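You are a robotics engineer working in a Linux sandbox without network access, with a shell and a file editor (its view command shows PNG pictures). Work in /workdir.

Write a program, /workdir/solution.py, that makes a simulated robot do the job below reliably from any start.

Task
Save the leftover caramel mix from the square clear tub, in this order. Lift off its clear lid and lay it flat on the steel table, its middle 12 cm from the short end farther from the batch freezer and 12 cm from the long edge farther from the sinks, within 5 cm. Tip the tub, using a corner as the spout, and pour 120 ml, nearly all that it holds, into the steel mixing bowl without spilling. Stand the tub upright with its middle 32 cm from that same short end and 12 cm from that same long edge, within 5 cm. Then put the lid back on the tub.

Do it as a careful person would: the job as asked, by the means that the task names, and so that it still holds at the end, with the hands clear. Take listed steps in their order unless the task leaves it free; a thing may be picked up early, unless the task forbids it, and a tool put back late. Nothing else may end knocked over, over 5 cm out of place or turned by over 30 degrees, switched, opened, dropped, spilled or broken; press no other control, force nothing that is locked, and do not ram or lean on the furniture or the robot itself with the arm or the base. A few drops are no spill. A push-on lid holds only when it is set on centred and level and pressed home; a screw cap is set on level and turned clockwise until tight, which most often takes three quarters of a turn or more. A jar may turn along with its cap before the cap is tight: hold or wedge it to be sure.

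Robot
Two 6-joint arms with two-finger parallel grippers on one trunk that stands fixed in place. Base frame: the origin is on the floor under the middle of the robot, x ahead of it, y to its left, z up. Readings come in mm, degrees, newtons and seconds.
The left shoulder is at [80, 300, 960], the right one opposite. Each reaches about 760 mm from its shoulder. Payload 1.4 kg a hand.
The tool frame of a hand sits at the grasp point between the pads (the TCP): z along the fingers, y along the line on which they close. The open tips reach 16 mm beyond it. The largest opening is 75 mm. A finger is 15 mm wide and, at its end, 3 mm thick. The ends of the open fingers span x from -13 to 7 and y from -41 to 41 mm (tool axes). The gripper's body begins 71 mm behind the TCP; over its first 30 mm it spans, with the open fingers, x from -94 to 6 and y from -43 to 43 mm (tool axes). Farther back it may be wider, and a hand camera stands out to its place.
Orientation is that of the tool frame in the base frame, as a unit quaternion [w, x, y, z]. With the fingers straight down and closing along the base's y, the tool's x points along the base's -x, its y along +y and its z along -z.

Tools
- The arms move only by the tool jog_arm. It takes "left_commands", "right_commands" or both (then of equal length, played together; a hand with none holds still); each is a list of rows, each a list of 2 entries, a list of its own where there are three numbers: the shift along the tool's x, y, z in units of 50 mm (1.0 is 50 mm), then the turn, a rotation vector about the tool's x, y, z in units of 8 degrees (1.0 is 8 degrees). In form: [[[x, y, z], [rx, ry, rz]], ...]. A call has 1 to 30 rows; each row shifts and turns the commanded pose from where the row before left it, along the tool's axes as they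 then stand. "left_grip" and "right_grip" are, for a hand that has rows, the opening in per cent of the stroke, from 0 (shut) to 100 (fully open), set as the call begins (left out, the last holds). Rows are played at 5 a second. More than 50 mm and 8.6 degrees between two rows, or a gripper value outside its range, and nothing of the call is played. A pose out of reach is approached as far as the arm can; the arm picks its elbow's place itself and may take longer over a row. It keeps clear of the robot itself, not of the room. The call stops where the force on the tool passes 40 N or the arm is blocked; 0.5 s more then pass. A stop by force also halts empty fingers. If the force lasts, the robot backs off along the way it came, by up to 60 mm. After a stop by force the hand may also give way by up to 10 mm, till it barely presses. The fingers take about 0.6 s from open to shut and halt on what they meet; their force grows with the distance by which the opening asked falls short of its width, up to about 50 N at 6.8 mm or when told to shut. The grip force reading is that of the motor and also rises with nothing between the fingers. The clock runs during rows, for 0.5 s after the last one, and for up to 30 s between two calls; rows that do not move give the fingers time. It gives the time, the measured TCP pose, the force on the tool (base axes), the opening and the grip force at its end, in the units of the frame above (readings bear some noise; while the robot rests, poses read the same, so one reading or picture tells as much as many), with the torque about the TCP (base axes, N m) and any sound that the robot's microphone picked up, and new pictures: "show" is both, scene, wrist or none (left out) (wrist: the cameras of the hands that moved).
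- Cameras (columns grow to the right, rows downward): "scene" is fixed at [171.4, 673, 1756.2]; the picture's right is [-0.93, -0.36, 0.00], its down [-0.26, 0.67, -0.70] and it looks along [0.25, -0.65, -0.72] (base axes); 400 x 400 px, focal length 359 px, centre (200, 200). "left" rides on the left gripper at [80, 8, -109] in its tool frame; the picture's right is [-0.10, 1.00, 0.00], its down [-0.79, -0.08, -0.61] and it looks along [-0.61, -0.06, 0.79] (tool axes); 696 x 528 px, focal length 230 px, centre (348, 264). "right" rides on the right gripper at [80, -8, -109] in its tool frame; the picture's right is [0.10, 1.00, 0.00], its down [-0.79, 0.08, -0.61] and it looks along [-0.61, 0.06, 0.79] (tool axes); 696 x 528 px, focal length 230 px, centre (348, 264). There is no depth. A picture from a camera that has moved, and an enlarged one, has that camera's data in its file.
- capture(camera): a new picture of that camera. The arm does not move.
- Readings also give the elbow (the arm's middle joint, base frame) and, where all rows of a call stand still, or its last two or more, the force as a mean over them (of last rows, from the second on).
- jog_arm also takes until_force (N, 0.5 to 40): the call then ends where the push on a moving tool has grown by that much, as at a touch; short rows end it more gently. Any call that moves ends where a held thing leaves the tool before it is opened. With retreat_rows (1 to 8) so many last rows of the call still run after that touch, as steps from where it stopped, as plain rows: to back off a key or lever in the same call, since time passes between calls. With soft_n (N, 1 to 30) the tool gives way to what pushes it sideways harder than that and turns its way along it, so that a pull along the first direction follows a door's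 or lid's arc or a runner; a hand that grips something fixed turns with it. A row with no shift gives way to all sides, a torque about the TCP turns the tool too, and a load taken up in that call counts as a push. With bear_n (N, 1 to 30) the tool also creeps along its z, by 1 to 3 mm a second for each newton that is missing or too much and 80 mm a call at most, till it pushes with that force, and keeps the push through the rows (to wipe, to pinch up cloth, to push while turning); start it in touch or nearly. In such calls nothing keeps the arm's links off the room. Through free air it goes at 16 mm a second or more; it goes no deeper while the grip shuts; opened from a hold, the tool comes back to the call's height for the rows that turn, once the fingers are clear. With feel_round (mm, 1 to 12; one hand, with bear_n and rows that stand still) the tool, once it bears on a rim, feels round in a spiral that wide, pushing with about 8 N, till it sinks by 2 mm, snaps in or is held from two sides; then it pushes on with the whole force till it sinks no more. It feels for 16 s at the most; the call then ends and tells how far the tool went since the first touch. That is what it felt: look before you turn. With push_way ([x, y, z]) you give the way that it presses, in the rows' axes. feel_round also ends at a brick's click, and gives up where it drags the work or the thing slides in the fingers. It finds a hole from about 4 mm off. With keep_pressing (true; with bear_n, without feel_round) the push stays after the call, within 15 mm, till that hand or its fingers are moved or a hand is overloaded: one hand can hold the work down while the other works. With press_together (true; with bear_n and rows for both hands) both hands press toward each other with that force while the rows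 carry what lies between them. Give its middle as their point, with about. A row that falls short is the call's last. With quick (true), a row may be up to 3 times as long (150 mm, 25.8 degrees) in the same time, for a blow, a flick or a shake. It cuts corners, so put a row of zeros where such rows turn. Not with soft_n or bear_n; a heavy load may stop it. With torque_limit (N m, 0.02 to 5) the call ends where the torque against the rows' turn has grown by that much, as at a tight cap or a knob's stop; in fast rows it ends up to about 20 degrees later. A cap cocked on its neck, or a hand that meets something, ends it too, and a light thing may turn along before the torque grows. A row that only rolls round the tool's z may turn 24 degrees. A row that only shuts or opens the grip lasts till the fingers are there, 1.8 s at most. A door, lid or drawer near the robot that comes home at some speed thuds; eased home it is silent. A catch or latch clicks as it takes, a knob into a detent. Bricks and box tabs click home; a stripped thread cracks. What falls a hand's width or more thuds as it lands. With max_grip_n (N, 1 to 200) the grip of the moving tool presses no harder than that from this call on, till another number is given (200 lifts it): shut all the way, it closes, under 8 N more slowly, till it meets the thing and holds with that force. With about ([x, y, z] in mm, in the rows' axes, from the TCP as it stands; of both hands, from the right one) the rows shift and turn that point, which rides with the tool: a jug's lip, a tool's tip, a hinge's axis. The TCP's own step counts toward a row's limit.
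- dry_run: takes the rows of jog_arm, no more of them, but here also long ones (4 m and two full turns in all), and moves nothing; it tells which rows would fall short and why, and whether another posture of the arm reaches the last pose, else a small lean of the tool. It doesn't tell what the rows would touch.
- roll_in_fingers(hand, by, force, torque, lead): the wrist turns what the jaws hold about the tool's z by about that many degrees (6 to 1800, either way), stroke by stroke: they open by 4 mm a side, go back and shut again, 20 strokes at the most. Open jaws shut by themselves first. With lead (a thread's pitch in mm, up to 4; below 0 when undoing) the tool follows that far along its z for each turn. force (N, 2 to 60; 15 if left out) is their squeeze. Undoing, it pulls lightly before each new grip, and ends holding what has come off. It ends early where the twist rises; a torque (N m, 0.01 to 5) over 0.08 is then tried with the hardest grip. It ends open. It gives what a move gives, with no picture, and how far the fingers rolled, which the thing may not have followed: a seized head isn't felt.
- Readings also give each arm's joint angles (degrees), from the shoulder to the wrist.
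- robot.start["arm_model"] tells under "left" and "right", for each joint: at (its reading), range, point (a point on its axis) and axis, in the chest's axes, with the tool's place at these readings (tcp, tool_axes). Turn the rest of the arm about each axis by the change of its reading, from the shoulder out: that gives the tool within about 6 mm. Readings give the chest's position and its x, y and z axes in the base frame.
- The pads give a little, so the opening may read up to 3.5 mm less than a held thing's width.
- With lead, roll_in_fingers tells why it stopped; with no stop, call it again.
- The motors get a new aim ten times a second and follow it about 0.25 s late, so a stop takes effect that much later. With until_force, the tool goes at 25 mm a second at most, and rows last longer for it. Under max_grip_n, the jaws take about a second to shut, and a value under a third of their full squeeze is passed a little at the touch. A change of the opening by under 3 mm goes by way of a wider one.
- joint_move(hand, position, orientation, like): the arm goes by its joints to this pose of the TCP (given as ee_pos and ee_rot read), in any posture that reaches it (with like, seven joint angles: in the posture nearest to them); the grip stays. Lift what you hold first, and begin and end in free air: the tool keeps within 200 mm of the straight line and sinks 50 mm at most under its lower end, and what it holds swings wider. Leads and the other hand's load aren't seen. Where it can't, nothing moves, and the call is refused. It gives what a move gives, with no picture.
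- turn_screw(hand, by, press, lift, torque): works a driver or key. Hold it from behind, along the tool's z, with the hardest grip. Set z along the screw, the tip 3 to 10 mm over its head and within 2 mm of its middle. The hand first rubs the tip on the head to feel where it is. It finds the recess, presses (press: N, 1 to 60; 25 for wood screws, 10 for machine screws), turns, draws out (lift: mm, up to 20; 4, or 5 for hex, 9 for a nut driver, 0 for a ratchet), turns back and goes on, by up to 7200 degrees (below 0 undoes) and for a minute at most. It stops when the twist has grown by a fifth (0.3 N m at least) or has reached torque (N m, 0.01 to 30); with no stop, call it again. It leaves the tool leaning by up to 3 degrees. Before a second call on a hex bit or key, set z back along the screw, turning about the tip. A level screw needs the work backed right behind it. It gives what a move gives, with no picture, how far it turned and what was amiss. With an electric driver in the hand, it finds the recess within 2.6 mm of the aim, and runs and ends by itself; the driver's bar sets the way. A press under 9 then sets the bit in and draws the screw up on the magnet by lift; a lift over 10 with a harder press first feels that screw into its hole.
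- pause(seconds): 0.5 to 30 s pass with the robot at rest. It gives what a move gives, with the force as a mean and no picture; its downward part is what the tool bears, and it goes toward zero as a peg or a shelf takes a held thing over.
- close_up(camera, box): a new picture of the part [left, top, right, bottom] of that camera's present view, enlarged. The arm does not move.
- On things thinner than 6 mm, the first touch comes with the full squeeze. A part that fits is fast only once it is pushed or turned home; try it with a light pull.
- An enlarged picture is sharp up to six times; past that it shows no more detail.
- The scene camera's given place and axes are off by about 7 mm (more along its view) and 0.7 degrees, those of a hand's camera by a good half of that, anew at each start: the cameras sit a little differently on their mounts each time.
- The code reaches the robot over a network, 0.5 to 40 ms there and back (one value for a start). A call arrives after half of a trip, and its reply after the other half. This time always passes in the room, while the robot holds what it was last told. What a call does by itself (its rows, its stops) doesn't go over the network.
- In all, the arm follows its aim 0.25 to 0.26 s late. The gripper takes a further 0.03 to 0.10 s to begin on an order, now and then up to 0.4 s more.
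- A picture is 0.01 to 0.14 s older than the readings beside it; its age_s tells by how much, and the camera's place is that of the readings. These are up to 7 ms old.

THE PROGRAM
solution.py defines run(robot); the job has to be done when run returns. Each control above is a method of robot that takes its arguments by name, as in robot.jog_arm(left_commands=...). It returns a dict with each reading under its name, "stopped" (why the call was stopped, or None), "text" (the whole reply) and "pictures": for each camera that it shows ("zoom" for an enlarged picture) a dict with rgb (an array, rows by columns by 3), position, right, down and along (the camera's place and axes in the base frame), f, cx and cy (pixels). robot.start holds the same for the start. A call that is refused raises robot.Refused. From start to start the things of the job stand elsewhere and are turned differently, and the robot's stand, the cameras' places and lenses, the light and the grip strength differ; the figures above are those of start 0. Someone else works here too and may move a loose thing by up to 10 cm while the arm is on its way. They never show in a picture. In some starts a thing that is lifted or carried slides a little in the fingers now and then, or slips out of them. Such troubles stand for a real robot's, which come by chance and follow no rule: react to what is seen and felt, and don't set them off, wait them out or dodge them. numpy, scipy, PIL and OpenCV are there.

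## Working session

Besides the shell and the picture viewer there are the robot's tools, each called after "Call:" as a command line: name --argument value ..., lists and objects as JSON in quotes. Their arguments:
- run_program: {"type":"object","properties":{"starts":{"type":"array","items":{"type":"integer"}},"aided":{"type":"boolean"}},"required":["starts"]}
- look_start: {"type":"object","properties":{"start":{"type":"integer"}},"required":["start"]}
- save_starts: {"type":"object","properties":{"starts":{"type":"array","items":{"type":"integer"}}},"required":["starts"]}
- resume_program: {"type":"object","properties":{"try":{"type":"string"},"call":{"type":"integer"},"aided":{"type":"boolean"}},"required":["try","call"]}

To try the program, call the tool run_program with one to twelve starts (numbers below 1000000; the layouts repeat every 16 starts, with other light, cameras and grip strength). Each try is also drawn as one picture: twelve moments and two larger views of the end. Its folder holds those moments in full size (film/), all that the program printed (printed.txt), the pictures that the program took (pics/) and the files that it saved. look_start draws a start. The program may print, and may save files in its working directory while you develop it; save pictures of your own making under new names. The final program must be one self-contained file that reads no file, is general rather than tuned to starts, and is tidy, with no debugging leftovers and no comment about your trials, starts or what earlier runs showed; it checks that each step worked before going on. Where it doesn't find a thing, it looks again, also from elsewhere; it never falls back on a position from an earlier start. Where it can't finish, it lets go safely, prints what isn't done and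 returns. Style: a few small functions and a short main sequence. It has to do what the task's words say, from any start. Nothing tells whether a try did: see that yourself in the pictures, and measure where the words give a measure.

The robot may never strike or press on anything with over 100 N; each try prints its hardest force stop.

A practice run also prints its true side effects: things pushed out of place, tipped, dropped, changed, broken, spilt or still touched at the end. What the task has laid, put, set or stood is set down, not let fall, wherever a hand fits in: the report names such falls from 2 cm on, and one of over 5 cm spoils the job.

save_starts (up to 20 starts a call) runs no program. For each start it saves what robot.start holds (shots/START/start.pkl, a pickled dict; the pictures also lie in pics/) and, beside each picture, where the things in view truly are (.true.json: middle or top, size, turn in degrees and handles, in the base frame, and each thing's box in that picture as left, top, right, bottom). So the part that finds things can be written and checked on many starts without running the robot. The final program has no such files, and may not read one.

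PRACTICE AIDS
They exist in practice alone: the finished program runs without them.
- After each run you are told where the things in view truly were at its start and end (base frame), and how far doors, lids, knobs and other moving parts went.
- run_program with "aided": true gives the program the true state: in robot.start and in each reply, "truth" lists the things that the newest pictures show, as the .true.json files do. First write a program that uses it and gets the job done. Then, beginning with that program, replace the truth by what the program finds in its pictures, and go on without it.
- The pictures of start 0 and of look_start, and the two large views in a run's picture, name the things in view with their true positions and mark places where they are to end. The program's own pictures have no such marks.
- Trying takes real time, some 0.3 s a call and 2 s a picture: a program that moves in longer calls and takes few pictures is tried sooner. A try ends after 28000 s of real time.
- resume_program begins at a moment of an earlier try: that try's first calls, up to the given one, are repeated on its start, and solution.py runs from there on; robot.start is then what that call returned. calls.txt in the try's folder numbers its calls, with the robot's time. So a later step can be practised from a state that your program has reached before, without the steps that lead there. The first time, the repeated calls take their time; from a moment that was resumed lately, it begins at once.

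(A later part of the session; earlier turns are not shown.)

View /workdir/pics/m0.png

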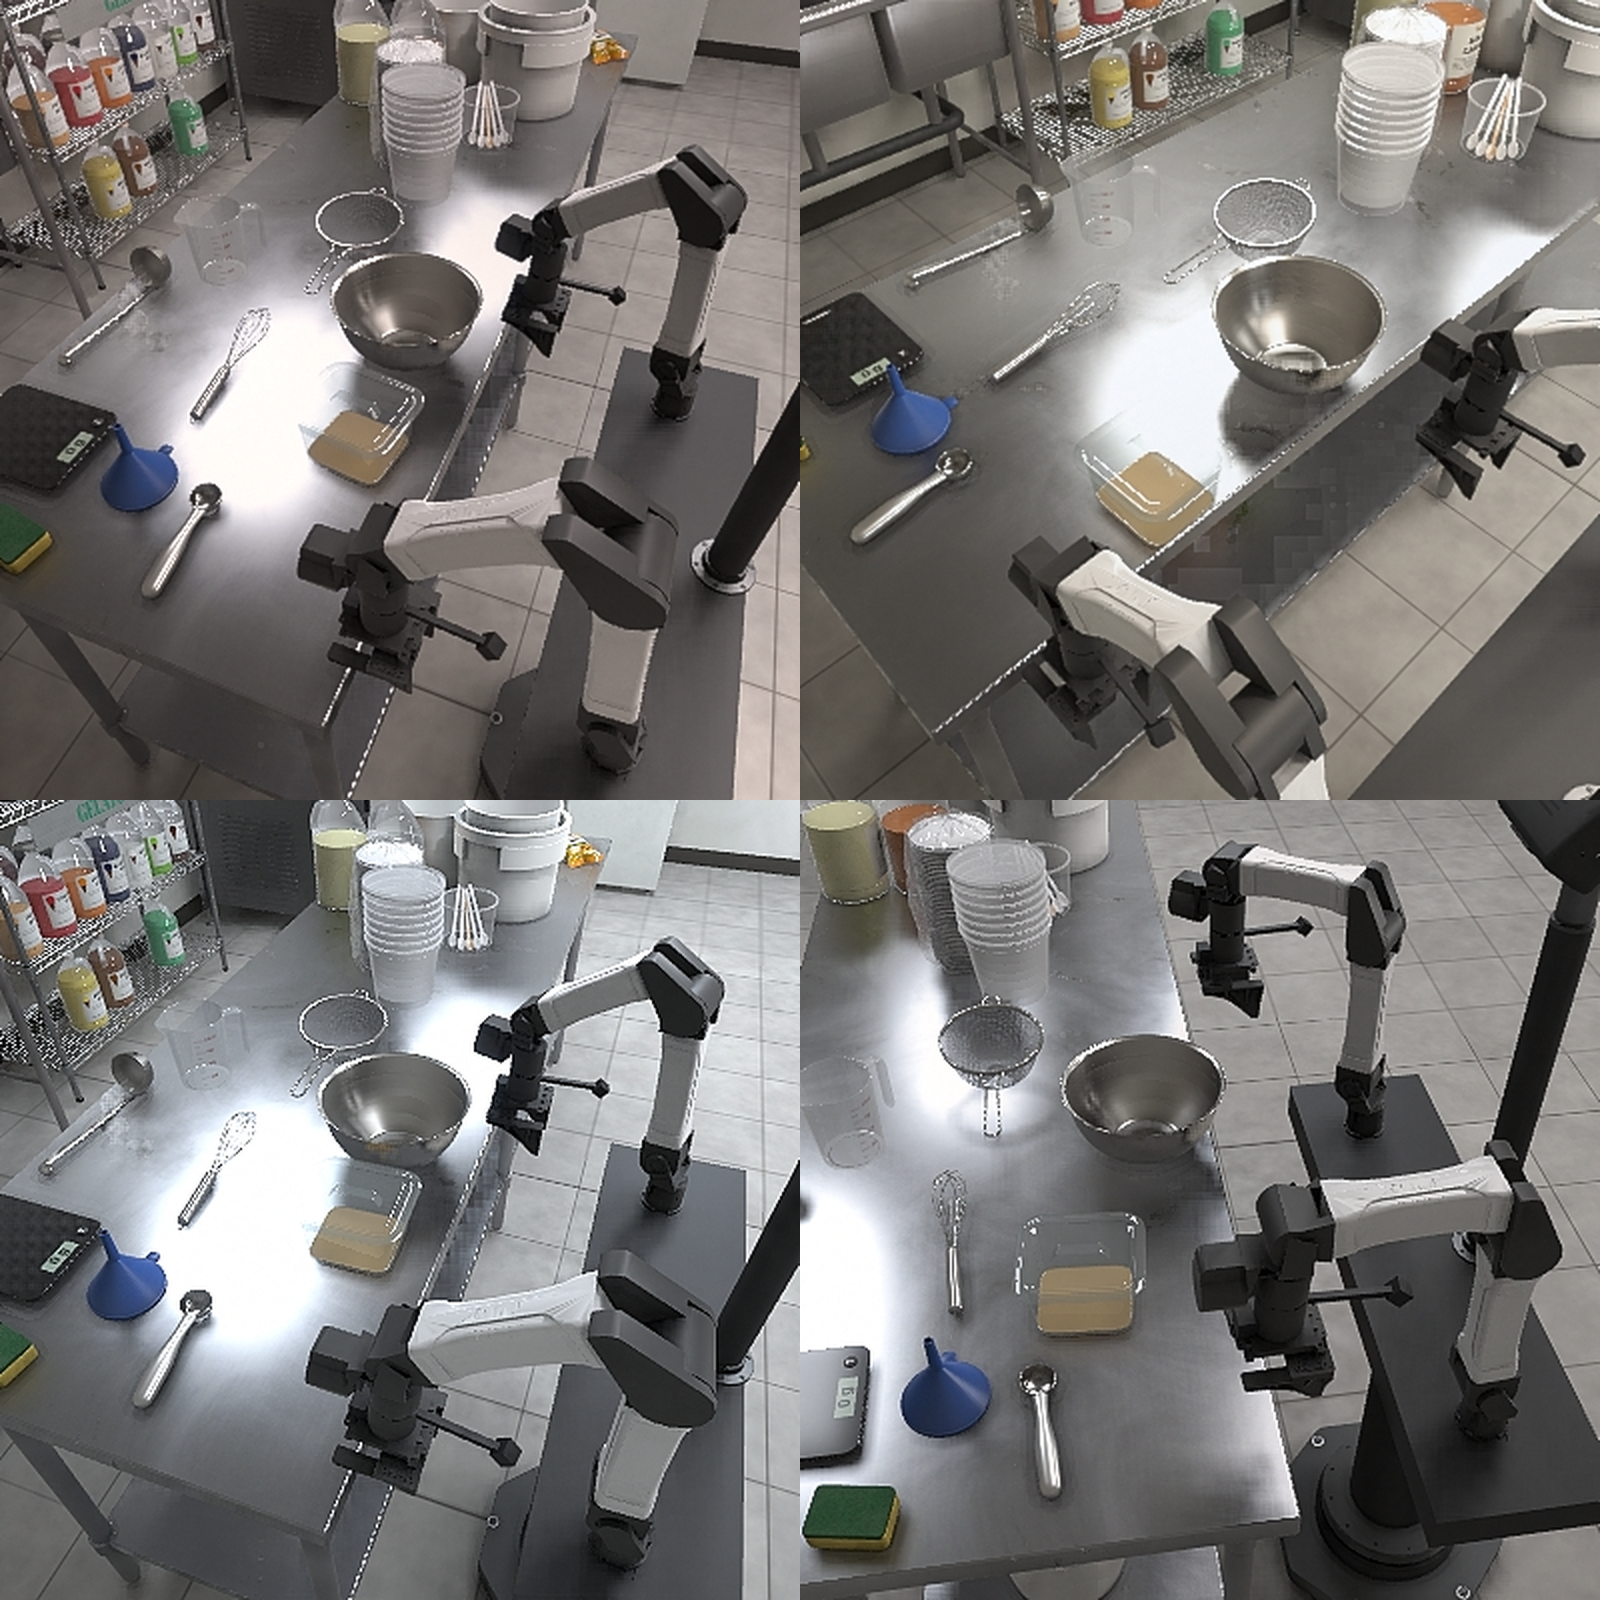

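View /workdir/pics/m1.png

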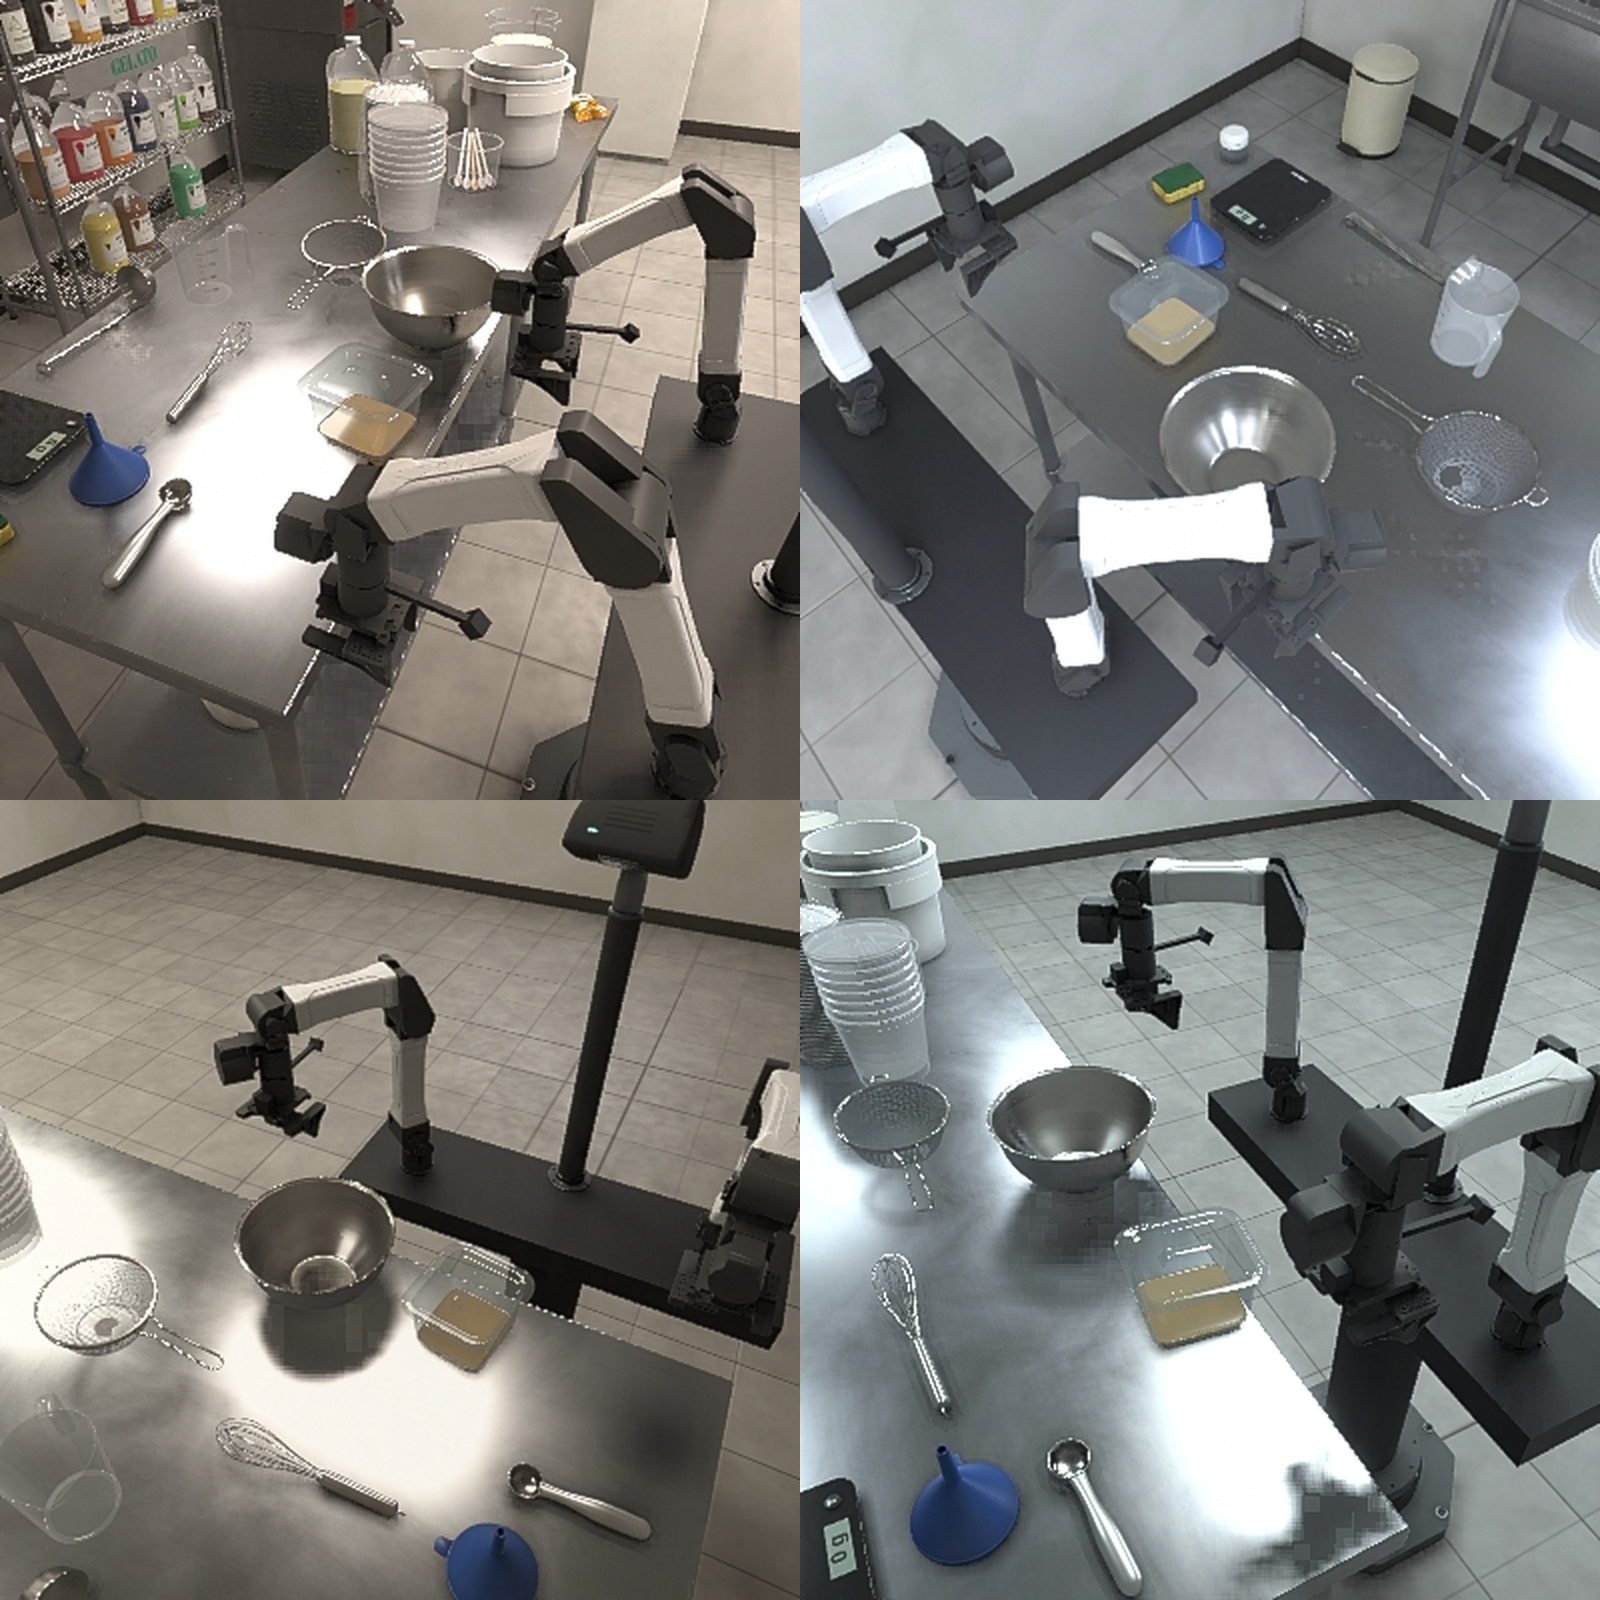

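View /workdir/pics/m2.png

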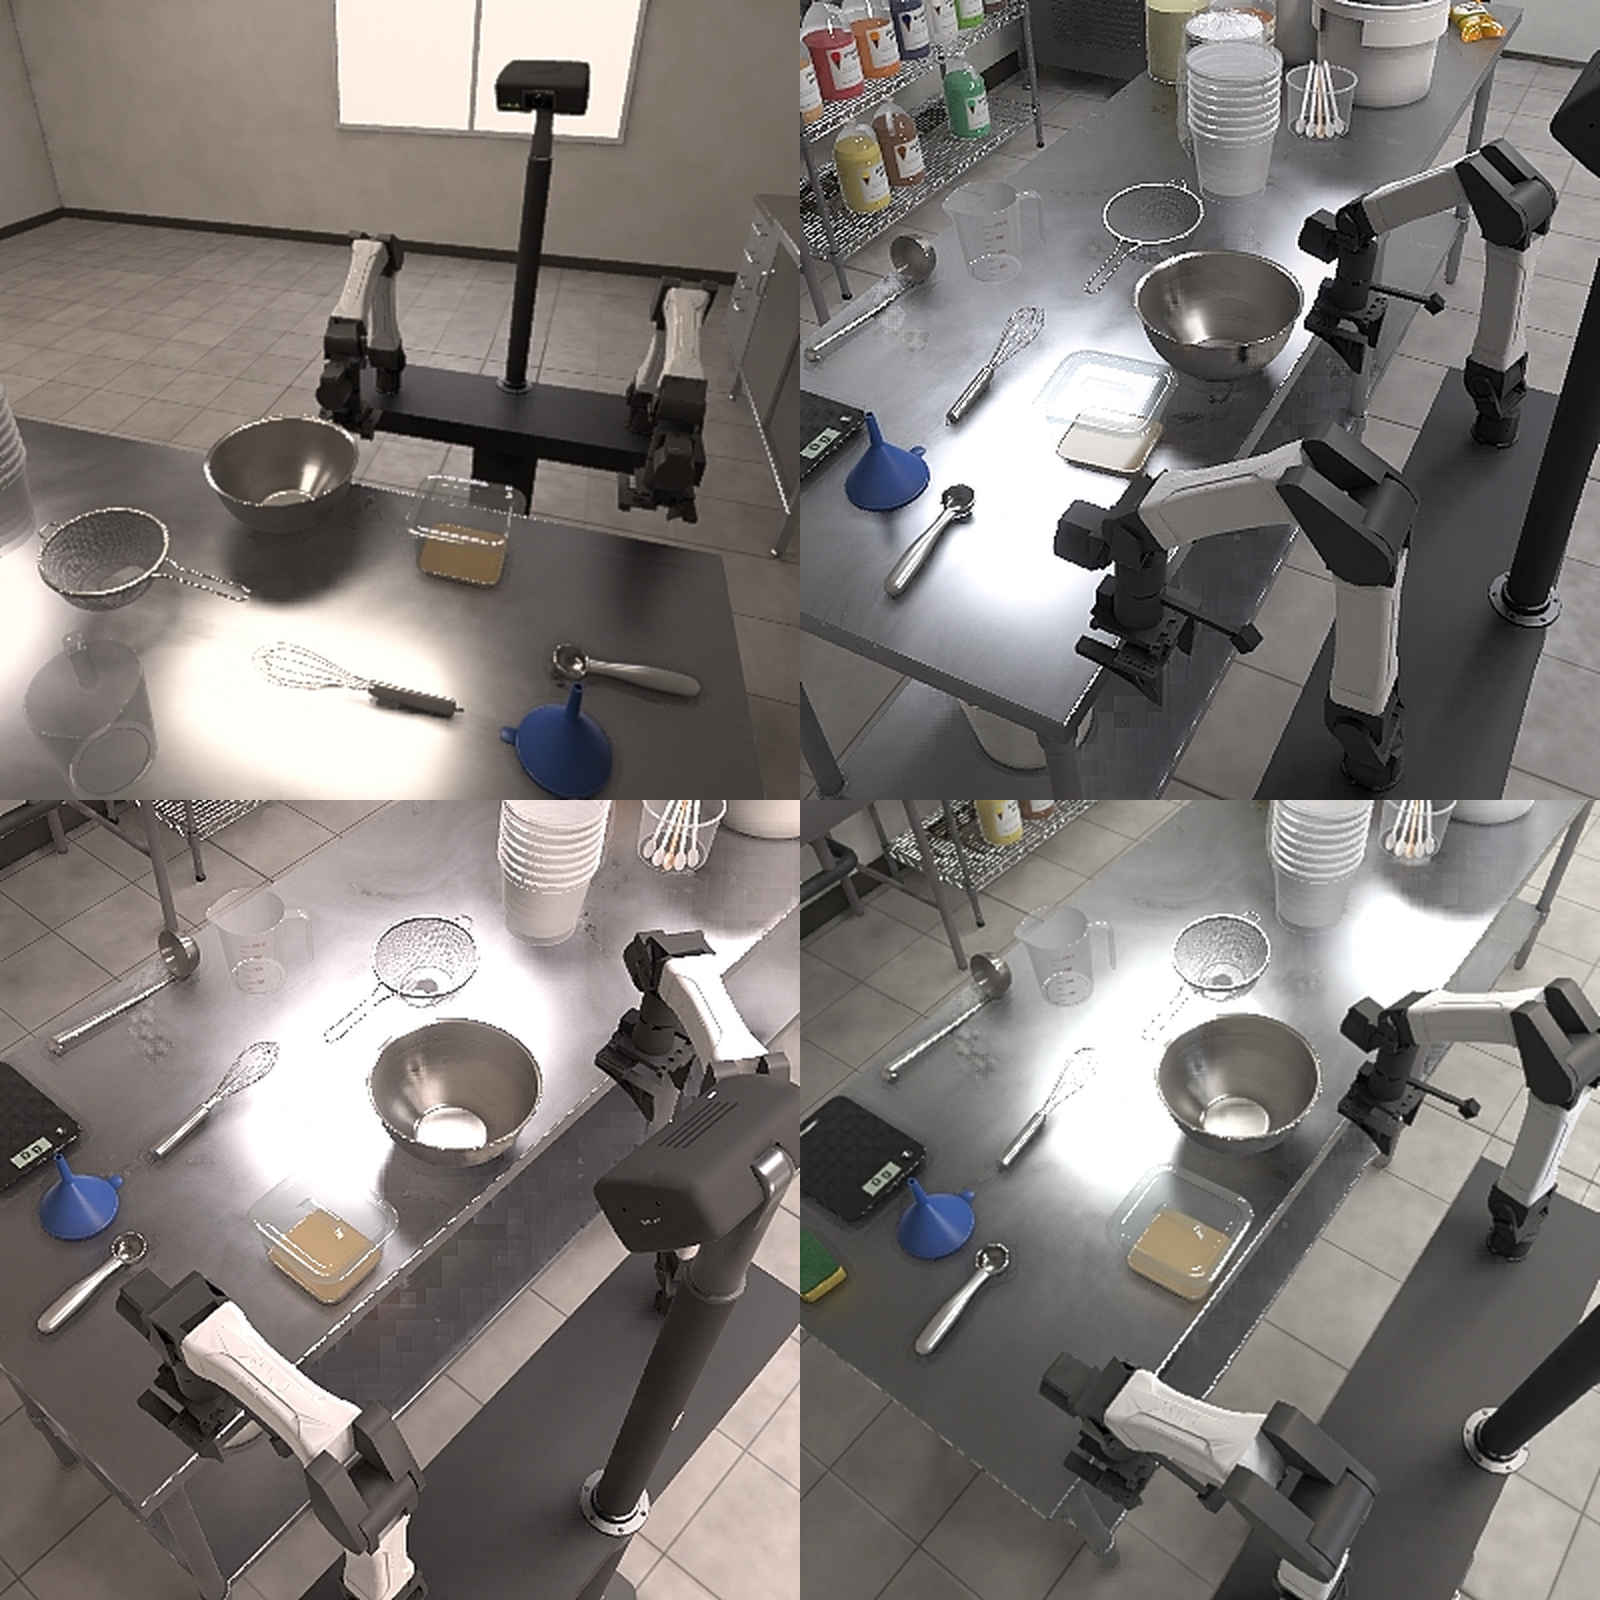

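View /workdir/pics/m3.png

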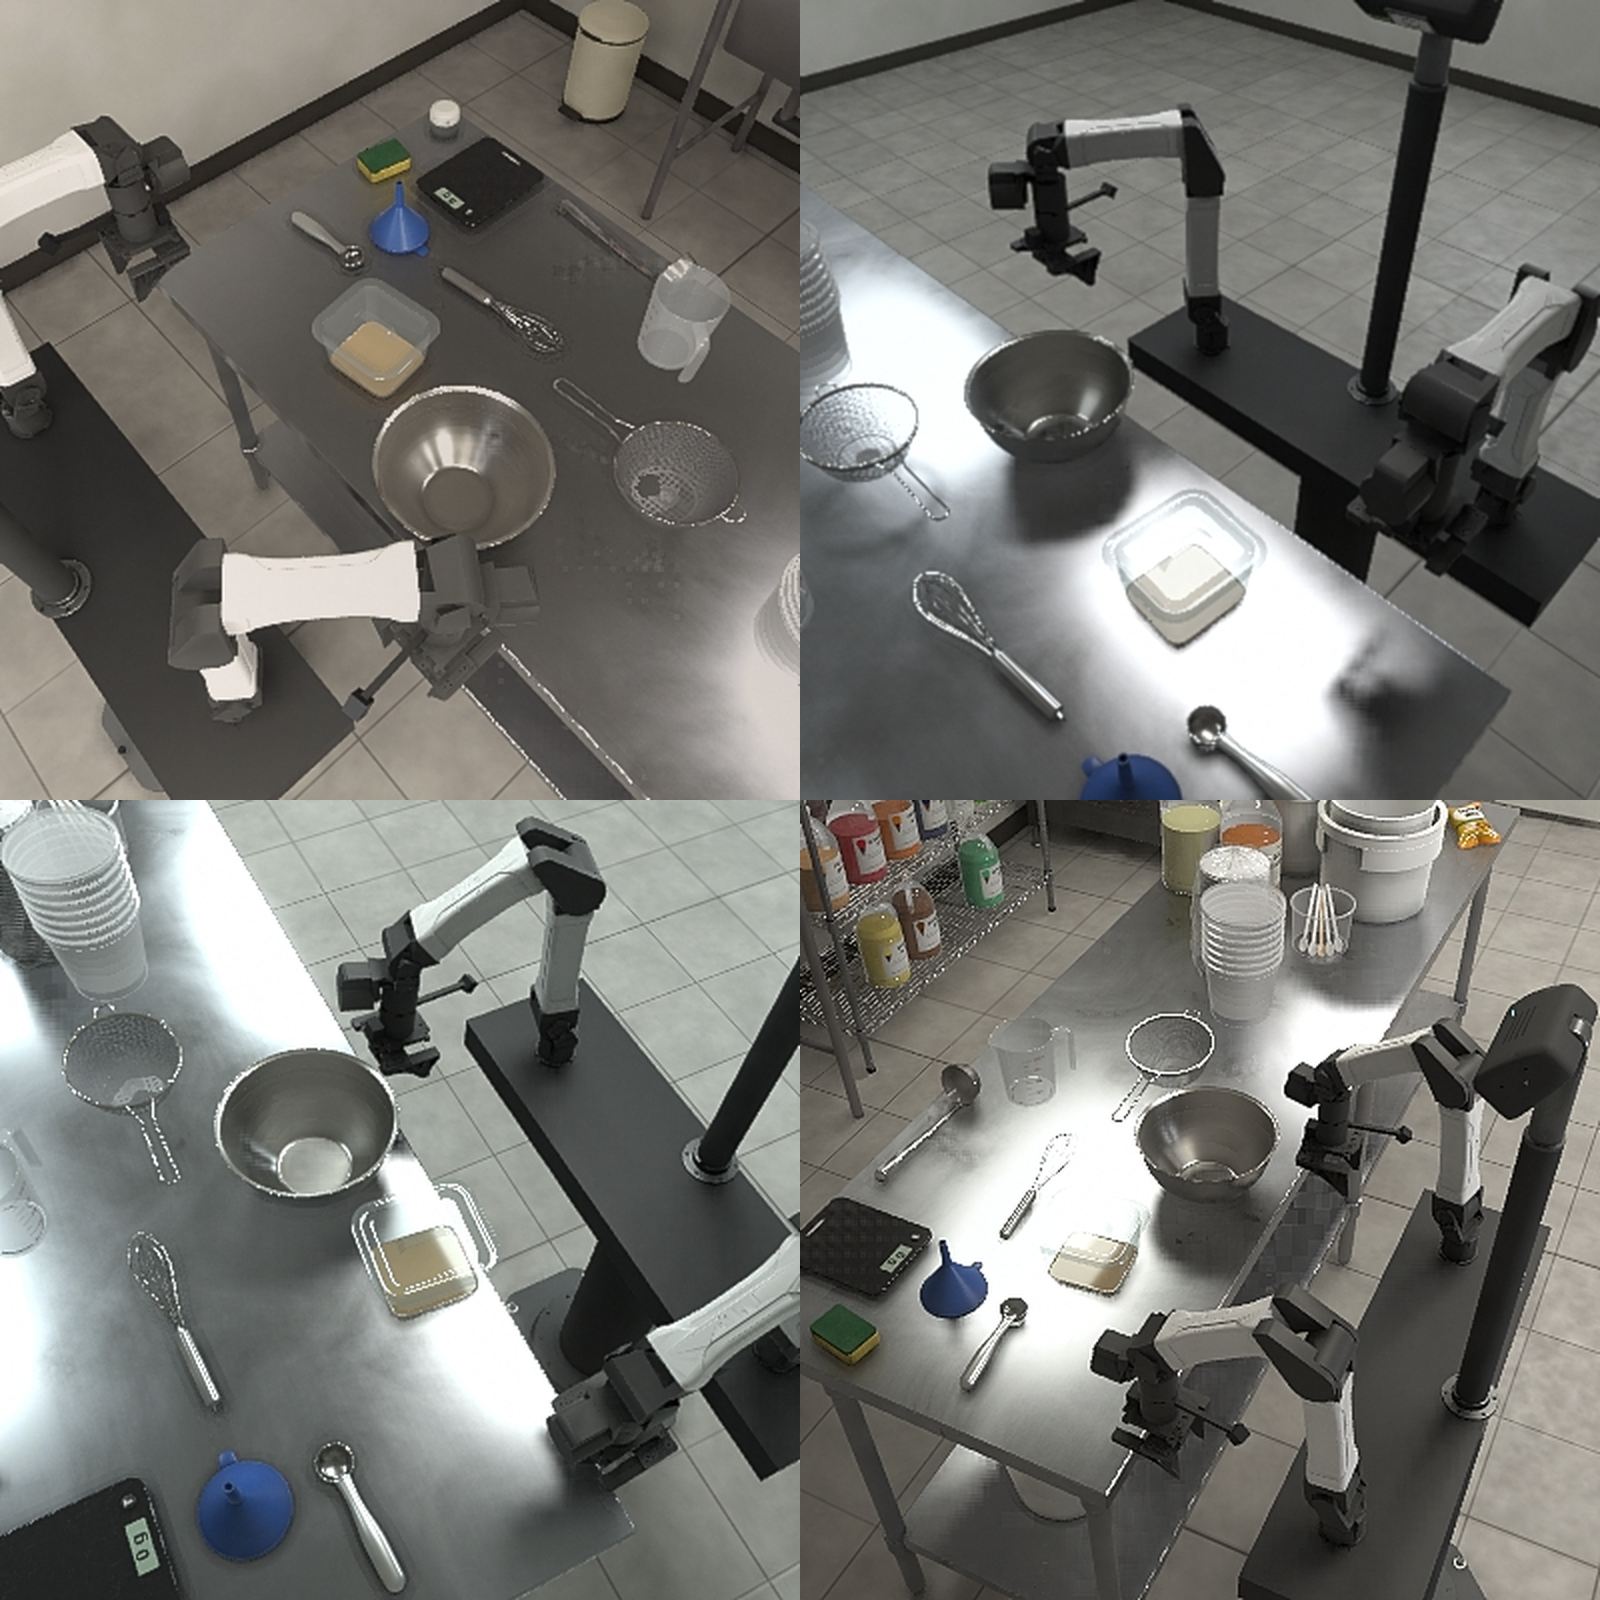

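```bash
cd /workdir; python3 -c "
import pickle, json, numpy as np
for i in range(16):
    s=pickle.load(open(f'shots/{i}/start.pkl','rb'))
    t=json.load(open(f'shots/{i}/pics/000_scene.true.json'))
    p=s['pictures']['scene']
    print(i,'L',s['left_ee_pos'],'R',s['right_ee_pos'],'chest',s['chest position'],'cam',p['position'],round(p['f']),p['rgb'].shape, s['pictures']['left']['f'])
    for th in t['things']:
        print('    ',th['name'],th.get('centre',th.get('top')),th['size'],th['yaw'])
"
```

```text
0 L [305.8, 297.7, 884.4] R [289.4, -377.1, 884.7] chest [0.1, -0.0, 959.9] cam [ 171.4  673.  1756.2] 359 (400, 400, 3) 229.5
     pan lid [514.0, 12.0, 996.0] [176.0, 162.0, 18.0] -8.0
     prep table front edge [504.0, -135.0, 890.0] [1100.0, 240.0] -90.0
     clear tub [514.0, 12.0, 940.0] [176.0, 162.0, 100.0] -9.0
     steel mixing bowl [530.0, -240.0, 952.0] [260.0, 256.0, 125.0] -90.0
     ice cream scoop [675.0, 260.0, 903.0] [190.0, 48.0, 26.0] -86.0
1 L [397.7, 302.9, 885.3] R [305.3, -300.1, 884.6] chest [-0.1, -0.0, 959.9] cam [  32.2  523.7 1860.4] 433 (400, 400, 3) 229.5
     pan lid [594.0, 71.0, 996.0] [176.0, 162.0, 18.0] -178.0
     prep table front edge [654.0, -85.0, 890.0] [1100.0, 240.0] -90.0
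     clear tub [594.0, 71.0, 940.0] [176.0, 162.0, 100.0] -178.0
     steel mixing bowl [639.0, -260.0, 952.0] [260.0, 256.0, 125.0] -83.0
     ice cream scoop [825.0, 310.0, 903.0] [190.0, 48.0, 26.0] -86.0
2 L [302.2, 301.9, 892.2] R [292.9, -375.7, 884.3] chest [0.1, 0.1, 960.1] cam [ 182.2  693.7 1734.2] 358 (400, 400, 3) 229.5
     pan lid [509.0, -10.0, 996.0] [176.0, 162.0, 18.0] -178.0
     prep table front edge [504.0, -135.0, 890.0] [1100.0, 240.0] -90.0
     clear tub [509.0, -10.0, 940.0] [176.0, 162.0, 100.0] -178.0
     steel mixing bowl [530.0, -240.0, 952.0] [260.0, 256.0, 125.0] -90.0
     ice cream scoop [675.0, 260.0, 903.0] [190.0, 48.0, 26.0] -86.0
3 L [305.5, 300.4, 1033.2] R [238.1, -461.0, 1034.5] chest [0.1, -0.0, 960.0] cam [ 524.4  981.8 1982.8] 501 (400, 400, 3) 229.5
     pan lid [560.0, 54.0, 996.0] [176.0, 162.0, 18.0] 175.0
     prep table front edge [454.0, -135.0, 890.0] [1100.0, 240.0] -90.0
     clear tub [560.0, 54.0, 940.0] [176.0, 162.0, 100.0] 175.0
     steel mixing bowl [440.0, -279.0, 952.0] [260.0, 256.0, 125.0] -89.0
     ice cream scoop [625.0, 260.0, 903.0] [190.0, 48.0, 26.0] -86.0
4 L [393.4, 297.3, 888.8] R [308.4, -300.2, 884.8] chest [0.0, 0.1, 960.1] cam [ 210.9  747.  1658.3] 362 (400, 400, 3) 229.5
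     pan lid [589.0, -56.0, 996.0] [176.0, 162.0, 18.0] -10.0
     prep table front edge [604.0, -135.0, 890.0] [1100.0, 240.0] -90.0
     clear tub [589.0, -56.0, 940.0] [176.0, 162.0, 100.0] -10.0
     steel mixing bowl [586.0, -355.0, 952.0] [260.0, 256.0, 125.0] 5.0
     ice cream scoop [775.0, 260.0, 903.0] [190.0, 48.0, 26.0] -86.0
5 L [305.6, 302.1, 1033.3] R [236.9, -462.7, 1034.6] chest [-0.1, 0.0, 960.0] cam [ -26.8 -642.1 1945.3] 376 (400, 400, 3) 229.5
     pan lid [558.0, 53.0, 996.0] [176.0, 162.0, 18.0] 4.0
     prep table front edge [454.0, -135.0, 890.0] [1100.0, 240.0] -90.0
     clear tub [558.0, 53.0, 940.0] [176.0, 162.0, 100.0] 4.0
     steel mixing bowl [439.0, -251.0, 952.0] [260.0, 256.0, 125.0] -7.0
     ice cream scoop [625.0, 260.0, 903.0] [190.0, 48.0, 26.0] -86.0
6 L [306.2, 301.2, 1032.9] R [237.7, -461.0, 1034.1] chest [0.1, -0.1, 960.0] cam [1086.8  195.6 1837.2] 351 (400, 400, 3) 229.5
     pan lid [430.0, -33.0, 996.0] [176.0, 162.0, 18.0] 172.0
     prep table front edge [454.0, -185.0, 890.0] [1100.0, 240.0] -90.0
     clear tub [430.0, -33.0, 940.0] [176.0, 162.0, 100.0] 172.0
     steel mixing bowl [442.0, -298.0, 952.0] [260.0, 256.0, 125.0] -91.0
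     ice cream scoop [625.0, 210.0, 903.0] [190.0, 48.0, 26.0] -86.0
7 L [306.5, 300.1, 1032.8] R [236.9, -463.6, 1034.5] chest [0.1, 0.1, 960.1] cam [ 761.9  747.8 1715.6] 396 (400, 400, 3) 229.5
     pan lid [452.0, 83.0, 996.0] [176.0, 162.0, 18.0] 173.0
     prep table front edge [504.0, -85.0, 890.0] [1100.0, 240.0] -90.0
     clear tub [452.0, 83.0, 940.0] [176.0, 162.0, 100.0] 173.0
     steel mixing bowl [485.0, -267.0, 952.0] [260.0, 256.0, 125.0] 95.0
     ice cream scoop [675.0, 310.0, 903.0] [190.0, 48.0, 26.0] -86.0
8 L [393.8, 300.9, 890.4] R [307.1, -298.5, 884.2] chest [-0.1, -0.0, 960.1] cam [1407.4  123.3 1670.3] 323 (400, 400, 3) 229.5
     pan lid [614.0, 4.0, 996.0] [176.0, 162.0, 18.0] 91.0
     prep table front edge [604.0, -135.0, 890.0] [1100.0, 240.0] -90.0
     clear tub [614.0, 4.0, 940.0] [176.0, 162.0, 100.0] 91.0
     steel mixing bowl [595.0, -320.0, 952.0] [260.0, 256.0, 125.0] -87.0
     ice cream scoop [775.0, 260.0, 903.0] [190.0, 48.0, 26.0] -86.0
9 L [302.8, 300.8, 891.1] R [289.9, -376.7, 884.4] chest [-0.0, -0.1, 959.9] cam [ -38.8  939.9 1906.1] 515 (400, 400, 3) 229.5
     pan lid [555.0, -7.0, 996.0] [176.0, 162.0, 18.0] -174.0
     prep table front edge [504.0, -135.0, 890.0] [1100.0, 240.0] -90.0
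     clear tub [555.0, -7.0, 940.0] [176.0, 162.0, 100.0] -174.0
     steel mixing bowl [495.0, -253.0, 952.0] [260.0, 256.0, 125.0] 179.0
     ice cream scoop [675.0, 260.0, 903.0] [190.0, 48.0, 26.0] -86.0
10 L [304.8, 297.4, 1032.9] R [238.0, -461.2, 1034.3] chest [0.2, 0.1, 959.9] cam [-177.4  554.7 2215. ] 550 (400, 400, 3) 229.5
     pan lid [470.0, 3.0, 996.0] [176.0, 162.0, 18.0] 1.0
     prep table front edge [504.0, -135.0, 890.0] [1100.0, 240.0] -90.0
     clear tub [470.0, 3.0, 940.0] [176.0, 162.0, 100.0] 1.0
     steel mixing bowl [490.0, -293.0, 952.0] [260.0, 256.0, 125.0] 173.0
     ice cream scoop [675.0, 260.0, 903.0] [190.0, 48.0, 26.0] -86.0
11 L [303.2, 299.9, 888.4] R [293.3, -375.8, 884.0] chest [-0.0, 0.1, 959.8] cam [ 103.   473.7 1940.7] 395 (400, 400, 3) 229.5
     pan lid [458.0, 20.0, 996.0] [176.0, 162.0, 18.0] 4.0
     prep table front edge [504.0, -135.0, 890.0] [1100.0, 240.0] -90.0
     clear tub [458.0, 20.0, 940.0] [176.0, 162.0, 100.0] 4.0
     steel mixing bowl [530.0, -240.0, 952.0] [260.0, 256.0, 125.0] -90.0
     ice cream scoop [675.0, 260.0, 903.0] [190.0, 48.0, 26.0] -86.0
12 L [306.7, 298.0, 1032.7] R [237.4, -462.4, 1034.4] chest [0.2, -0.0, 960.1] cam [  69.6 -626.4 1994.5] 389 (400, 400, 3) 229.5
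     pan lid [566.0, -16.0, 996.0] [176.0, 162.0, 18.0] -82.0
     prep table front edge [504.0, -135.0, 890.0] [1100.0, 240.0] -90.0
     clear tub [566.0, -16.0, 940.0] [176.0, 162.0, 100.0] -82.0
     steel mixing bowl [490.0, -297.0, 952.0] [260.0, 256.0, 125.0] -175.0
     ice cream scoop [675.0, 260.0, 903.0] [190.0, 48.0, 26.0] -86.0
13 L [306.0, 302.1, 1033.3] R [236.2, -462.3, 1034.5] chest [0.1, -0.2, 960.0] cam [ 956.7  536.2 1792.5] 397 (400, 400, 3) 229.5
     pan lid [515.0, 88.0, 996.0] [176.0, 162.0, 18.0] 175.0
     prep table front edge [454.0, -85.0, 890.0] [1100.0, 240.0] -90.0
     clear tub [515.0, 88.0, 940.0] [176.0, 162.0, 100.0] 175.0
     steel mixing bowl [445.0, -277.0, 952.0] [260.0, 256.0, 125.0] 178.0
     ice cream scoop [625.0, 310.0, 903.0] [190.0, 48.0, 26.0] -86.0
14 L [308.3, 301.8, 885.0] R [290.4, -374.8, 884.0] chest [0.1, 0.1, 960.0] cam [ 718.7  460.1 1966.6] 424 (400, 400, 3) 229.5
     pan lid [459.0, -5.0, 996.0] [176.0, 162.0, 18.0] 175.0
     prep table front edge [504.0, -135.0, 890.0] [1100.0, 240.0] -90.0
     clear tub [459.0, -5.0, 940.0] [176.0, 162.0, 100.0] 175.0
     steel mixing bowl [530.0, -240.0, 952.0] [260.0, 256.0, 125.0] -90.0
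     ice cream scoop [675.0, 260.0, 903.0] [190.0, 48.0, 26.0] -86.0
15 L [306.7, 298.7, 884.5] R [292.8, -378.1, 884.5] chest [0.0, -0.0, 960.1] cam [-109.3 1103.6 2300.3] 550 (400, 400, 3) 229.5
     pan lid [617.0, 35.0, 996.0] [176.0, 162.0, 18.0] -174.0
     prep table front edge [504.0, -135.0, 890.0] [1100.0, 240.0] -90.0
     clear tub [617.0, 35.0, 940.0] [176.0, 162.0, 100.0] -174.0
     steel mixing bowl [530.0, -240.0, 952.0] [260.0, 256.0, 125.0] -90.0
     ice cream scoop [675.0, 260.0, 903.0] [190.0, 48.0, 26.0] -86.0
```

```bash
cd /workdir; mkdir -p dev; cat > dev/lib0.py <<'EOF'
import numpy as np, pickle, time
from scipy.spatial.transform import Rotation as Rot
np.set_printoptions(precision=1, suppress=True, linewidth=160)
def quat(q): return Rot.from_quat([q[1],q[2],q[3],q[0]]).as_matrix()
def rz(d): return Rot.from_euler('z',d,degrees=True).as_matrix()
def ry(d): return Rot.from_euler('y',d,degrees=True).as_matrix()
def rx(d): return Rot.from_euler('x',d,degrees=True).as_matrix()
DOWN=np.diag([-1.,1,-1])
def project(p,X):
    d=np.asarray(X,float)-p['position']; z=d@p['along']
    return np.stack([p['cx']+p['f']*(d@p['right'])/z,p['cy']+p['f']*(d@p['down'])/z],-1)
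class Arm:
    def __init__(s,robot,side):
        s.robot=robot; s.side=side; s.read(robot.start); s.cp=s.p.copy(); s.cR=s.R.copy()
    def read(s,r):
        s.r=r; s.p=np.array(r[s.side+'_ee_pos'],float); s.R=quat(r[s.side+'_ee_rot'])
        s.gap=r[s.side+'_finger_gap']; s.F=np.array(r[s.side+'_contact_force']); s.q=np.array(r[s.side+'_joint angles'])
    def rows(s,p,R,step=40,turn=7):
        w=Rot.from_matrix(s.cR.T@R).as_rotvec(degrees=True)
        n=int(max(1,np.ceil(np.linalg.norm(p-s.cp)/step),np.ceil(np.linalg.norm(w)/turn)))
        out=[];Rk=s.cR
        for k in range(n):
            out.append([(Rk.T@(p-s.cp)/n/50).tolist(),(w/n/8).tolist()])
            Rk=Rk@Rot.from_rotvec(w/n,degrees=True).as_matrix()
        return out
    def move(s,p,R=None,step=40,turn=7,grip=None,still=0,**kw):
        p=np.array(p,float); R=s.cR if R is None else R
        rows=s.rows(p,R,step,turn)+[[[0,0,0],[0,0,0]]]*still
        if grip is not None: kw[s.side+'_grip']=grip
        for i in range(0,len(rows),30):
            r=s.robot.jog_arm(**{s.side+'_commands':rows[i:i+30]},**kw)
        s.cp=p; s.cR=R; s.read(r)
        print(s.side,'cmd',p,'err',s.p-p,'rot',Rot.from_matrix(s.R@R.T).as_rotvec(degrees=True),'F',s.F,'gap',s.gap,'q',s.q,r['stopped'])
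        return r
def thing(r,name):
    t=r['truth']
    if isinstance(t,dict): t=t['things']
    return next(x for x in t if x['name']==name)
EOF
cat dev/lib0.py > solution.py; cat >> solution.py <<'EOF'
def run(robot):
    print(robot.start['truth'])
    tub=thing(robot.start,'clear tub'); c=np.array(tub['centre'])
    sc=robot.start['pictures']['scene']
    u=project(sc,c)
    r=robot.close_up(camera='scene',box=[int(u[0]-45),int(u[1]-45),int(u[0]+45),int(u[1]+45)])
    print(r['text']); print({k:(v if k!='rgb' else v.shape) for k,v in r['pictures']['zoom'].items()})
    L=Arm(robot,'left')
    L.move([L.cp[0]-10,300,1150],DOWN)
    r=L.move([c[0]-100,c[1],1150],DOWN,show='both'); print(r['text']); print(r['truth'])
    L.move(L.cp,still=2)
    L.move(L.cp,still=2)
    r=L.move([c[0],c[1],1100],DOWN,show='both')
    r=L.move([c[0],c[1],1040],DOWN,show='both')
    r=robot.close_up(camera='left',box=[232,176,464,352])
    print({k:(v if k!='rgb' else v.shape) for k,v in r['pictures']['zoom'].items()})
    r=L.move([c[0]-20,c[1],1120],ry(30)@DOWN,show='both')
    r=L.move([c[0]-200,c[1],1000],ry(-30)@DOWN,show='both')
    print(robot.dry_run(left_commands=[[[0,0,-6],[0,0,0]]])['text'])
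EOF
```

```text
(no output)
```

Call:
run_program --starts '[0]' --aided true

```text
start 0: the program ran to its end; ended at 10 s after 11 calls; force stops 1, the hardest at 58 N; side effects: none; picture: runs/003_start0/film.png
truly, at the start (base frame, mm): pan lid middle [514.0, 12.0, 996.0], turned -8.0 degrees; prep table front edge top [504.0, -135.0, 890.0], turned -90.0 degrees; clear tub middle [514.0, 12.0, 940.0], turned -9.0 degrees; steel mixing bowl middle [530.0, -240.0, 952.0], turned -90.0 degrees; ice cream scoop middle [675.0, 260.0, 903.0], turned -86.0 degrees
truly, at the end (base frame, mm): pan lid middle [514.0, 12.0, 996.0], turned -8.0 degrees; prep table front edge top [504.0, -135.0, 890.0], turned -90.0 degrees; clear tub middle [514.0, 12.0, 940.0], turned -9.0 degrees; steel mixing bowl middle [530.0, -240.0, 952.0], turned -90.0 degrees; ice cream scoop middle [675.0, 260.0, 903.0], turned -86.0 degrees; funnel middle [800.0, 180.0, 952.0], turned -90.0 degrees
 -16.0]
right_elbow: [114.1, -313.8, 1222.7]
left joints allow a turn about the tool's z of: [130.0, -110.0]
chest position: [0.1, -0.0, 959.9]
chest axes: [[1.0, 0.0, 0.0], [0.0, 1.0, 0.0], [0.0, 0.0, 1.0]]
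[{'name': 'pan lid', 'centre': [514.0, 12.0, 996.0], 'size': [176.0, 162.0, 18.0], 'yaw': -8.0, 'tilt': 0, 'foot_top_z': [987.0, 1005.0], 'handles': [[514.0, 12.0, 1003.0]]}, {'name': 'prep table front edge', 'top': [504.0, -135.0, 890.0], 'size': [1100.0, 240.0], 'yaw': -90.0}, {'name': 'clear tub', 'centre': [514.0, 12.0, 940.0], 'size': [176.0, 162.0, 100.0], 'yaw': -9.0, 'tilt': 0, 'foot_top_z': [890.0, 990.0]}, {'name': 'steel mixing bowl', 'centre': [530.0, -240.0, 952.0], 'size': [260.0, 256.0, 125.0], 'yaw': -90.0, 'tilt': 0, 'foot_top_z': [890.0, 1015.0]}, {'name': 'ice cream scoop', 'centre': [675.0, 260.0, 903.0], 'size': [190.0, 48.0, 26.0], 'yaw': -86.0, 'tilt': 0, 'foot_top_z': [890.0, 916.0], 'handles': [[672.0, 303.0, 903.0]]}]
left cmd [ 414.   12. 1150.] err [ -92.7  232.3 -117.4] rot [-0.6 -0.5 -0.5] F [-3.1  0.3 -1. ] gap 75.0 q [10.2  9.   0.  82.8 87.7 89.5  9.6] None
left cmd [ 414.   12. 1150.] err [ -92.7  232.2 -117.4] rot [-0.6 -0.5 -0.5] F [-2.7  0.  -2.3] gap 75.0 q [10.2  9.   0.  82.8 87.7 89.5  9.6] None
left cmd [ 514.   12. 1100.] err [ -94.6  231.3 -115.4] rot [-0.5 -0.3 -0.2] F [-7.6 -0.3 -3.1] gap 75.0 q [ 7.9 31.2  0.  63.7 84.8 89.5  7.7] None
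left cmd [ 514.   12. 1040.] err [ -88.7  230.7 -112.2] rot [-0.6 -1.3 -0.2] F [ 2.4 -1.3  1.7] gap 75.0 q [ 7.8 31.   0.  76.7 70.9 89.6  7.6] None
{'position': array([ 343.8,  252.3, 1036.1]), 'right': array([ 0.1,  1. , -0. ]), 'down': array([ 0.8, -0.1,  0.6]), 'along': array([ 0.6, -0.1, -0.8]), 'f': 688.4, 'cx': 348.0, 'cy': 264.0, 'age_s': 0.033, 'rgb': (528, 696, 3)}
left cmd [ 494.   12. 1120.] err [ -79.   231.8 -171.3] rot [  0.1 -21.9  -0.1] F [-6.8  0.9 -1.7] gap 75.0 q [ 7.6 38.6  0.  62.  87.5 89.1  7.5] None
left cmd [ 314.   12. 1000.] err [ 67.7 236.  -96.4] rot [  1.9 -15.8   0.5] F [-6.   0.4 -0.5] gap 75.0 q [ 13.9 -12.4   0.  143.2   4.5 101.7   9. ] stopped in row 8 (left hand): the force on the tool passed its limit at 58 N (the readings are from after the stop); the commanded pose is now the measured one
left hand would fall short: row 1 (row 1: joint 4 at its end (1 is at the shoulder); short by 16.0 mm and 0.0 degrees; no clear posture reaches the last pose from here; it does with the tool turned by [-11.0, 0.0, -10.0] degrees about the base axes)
```

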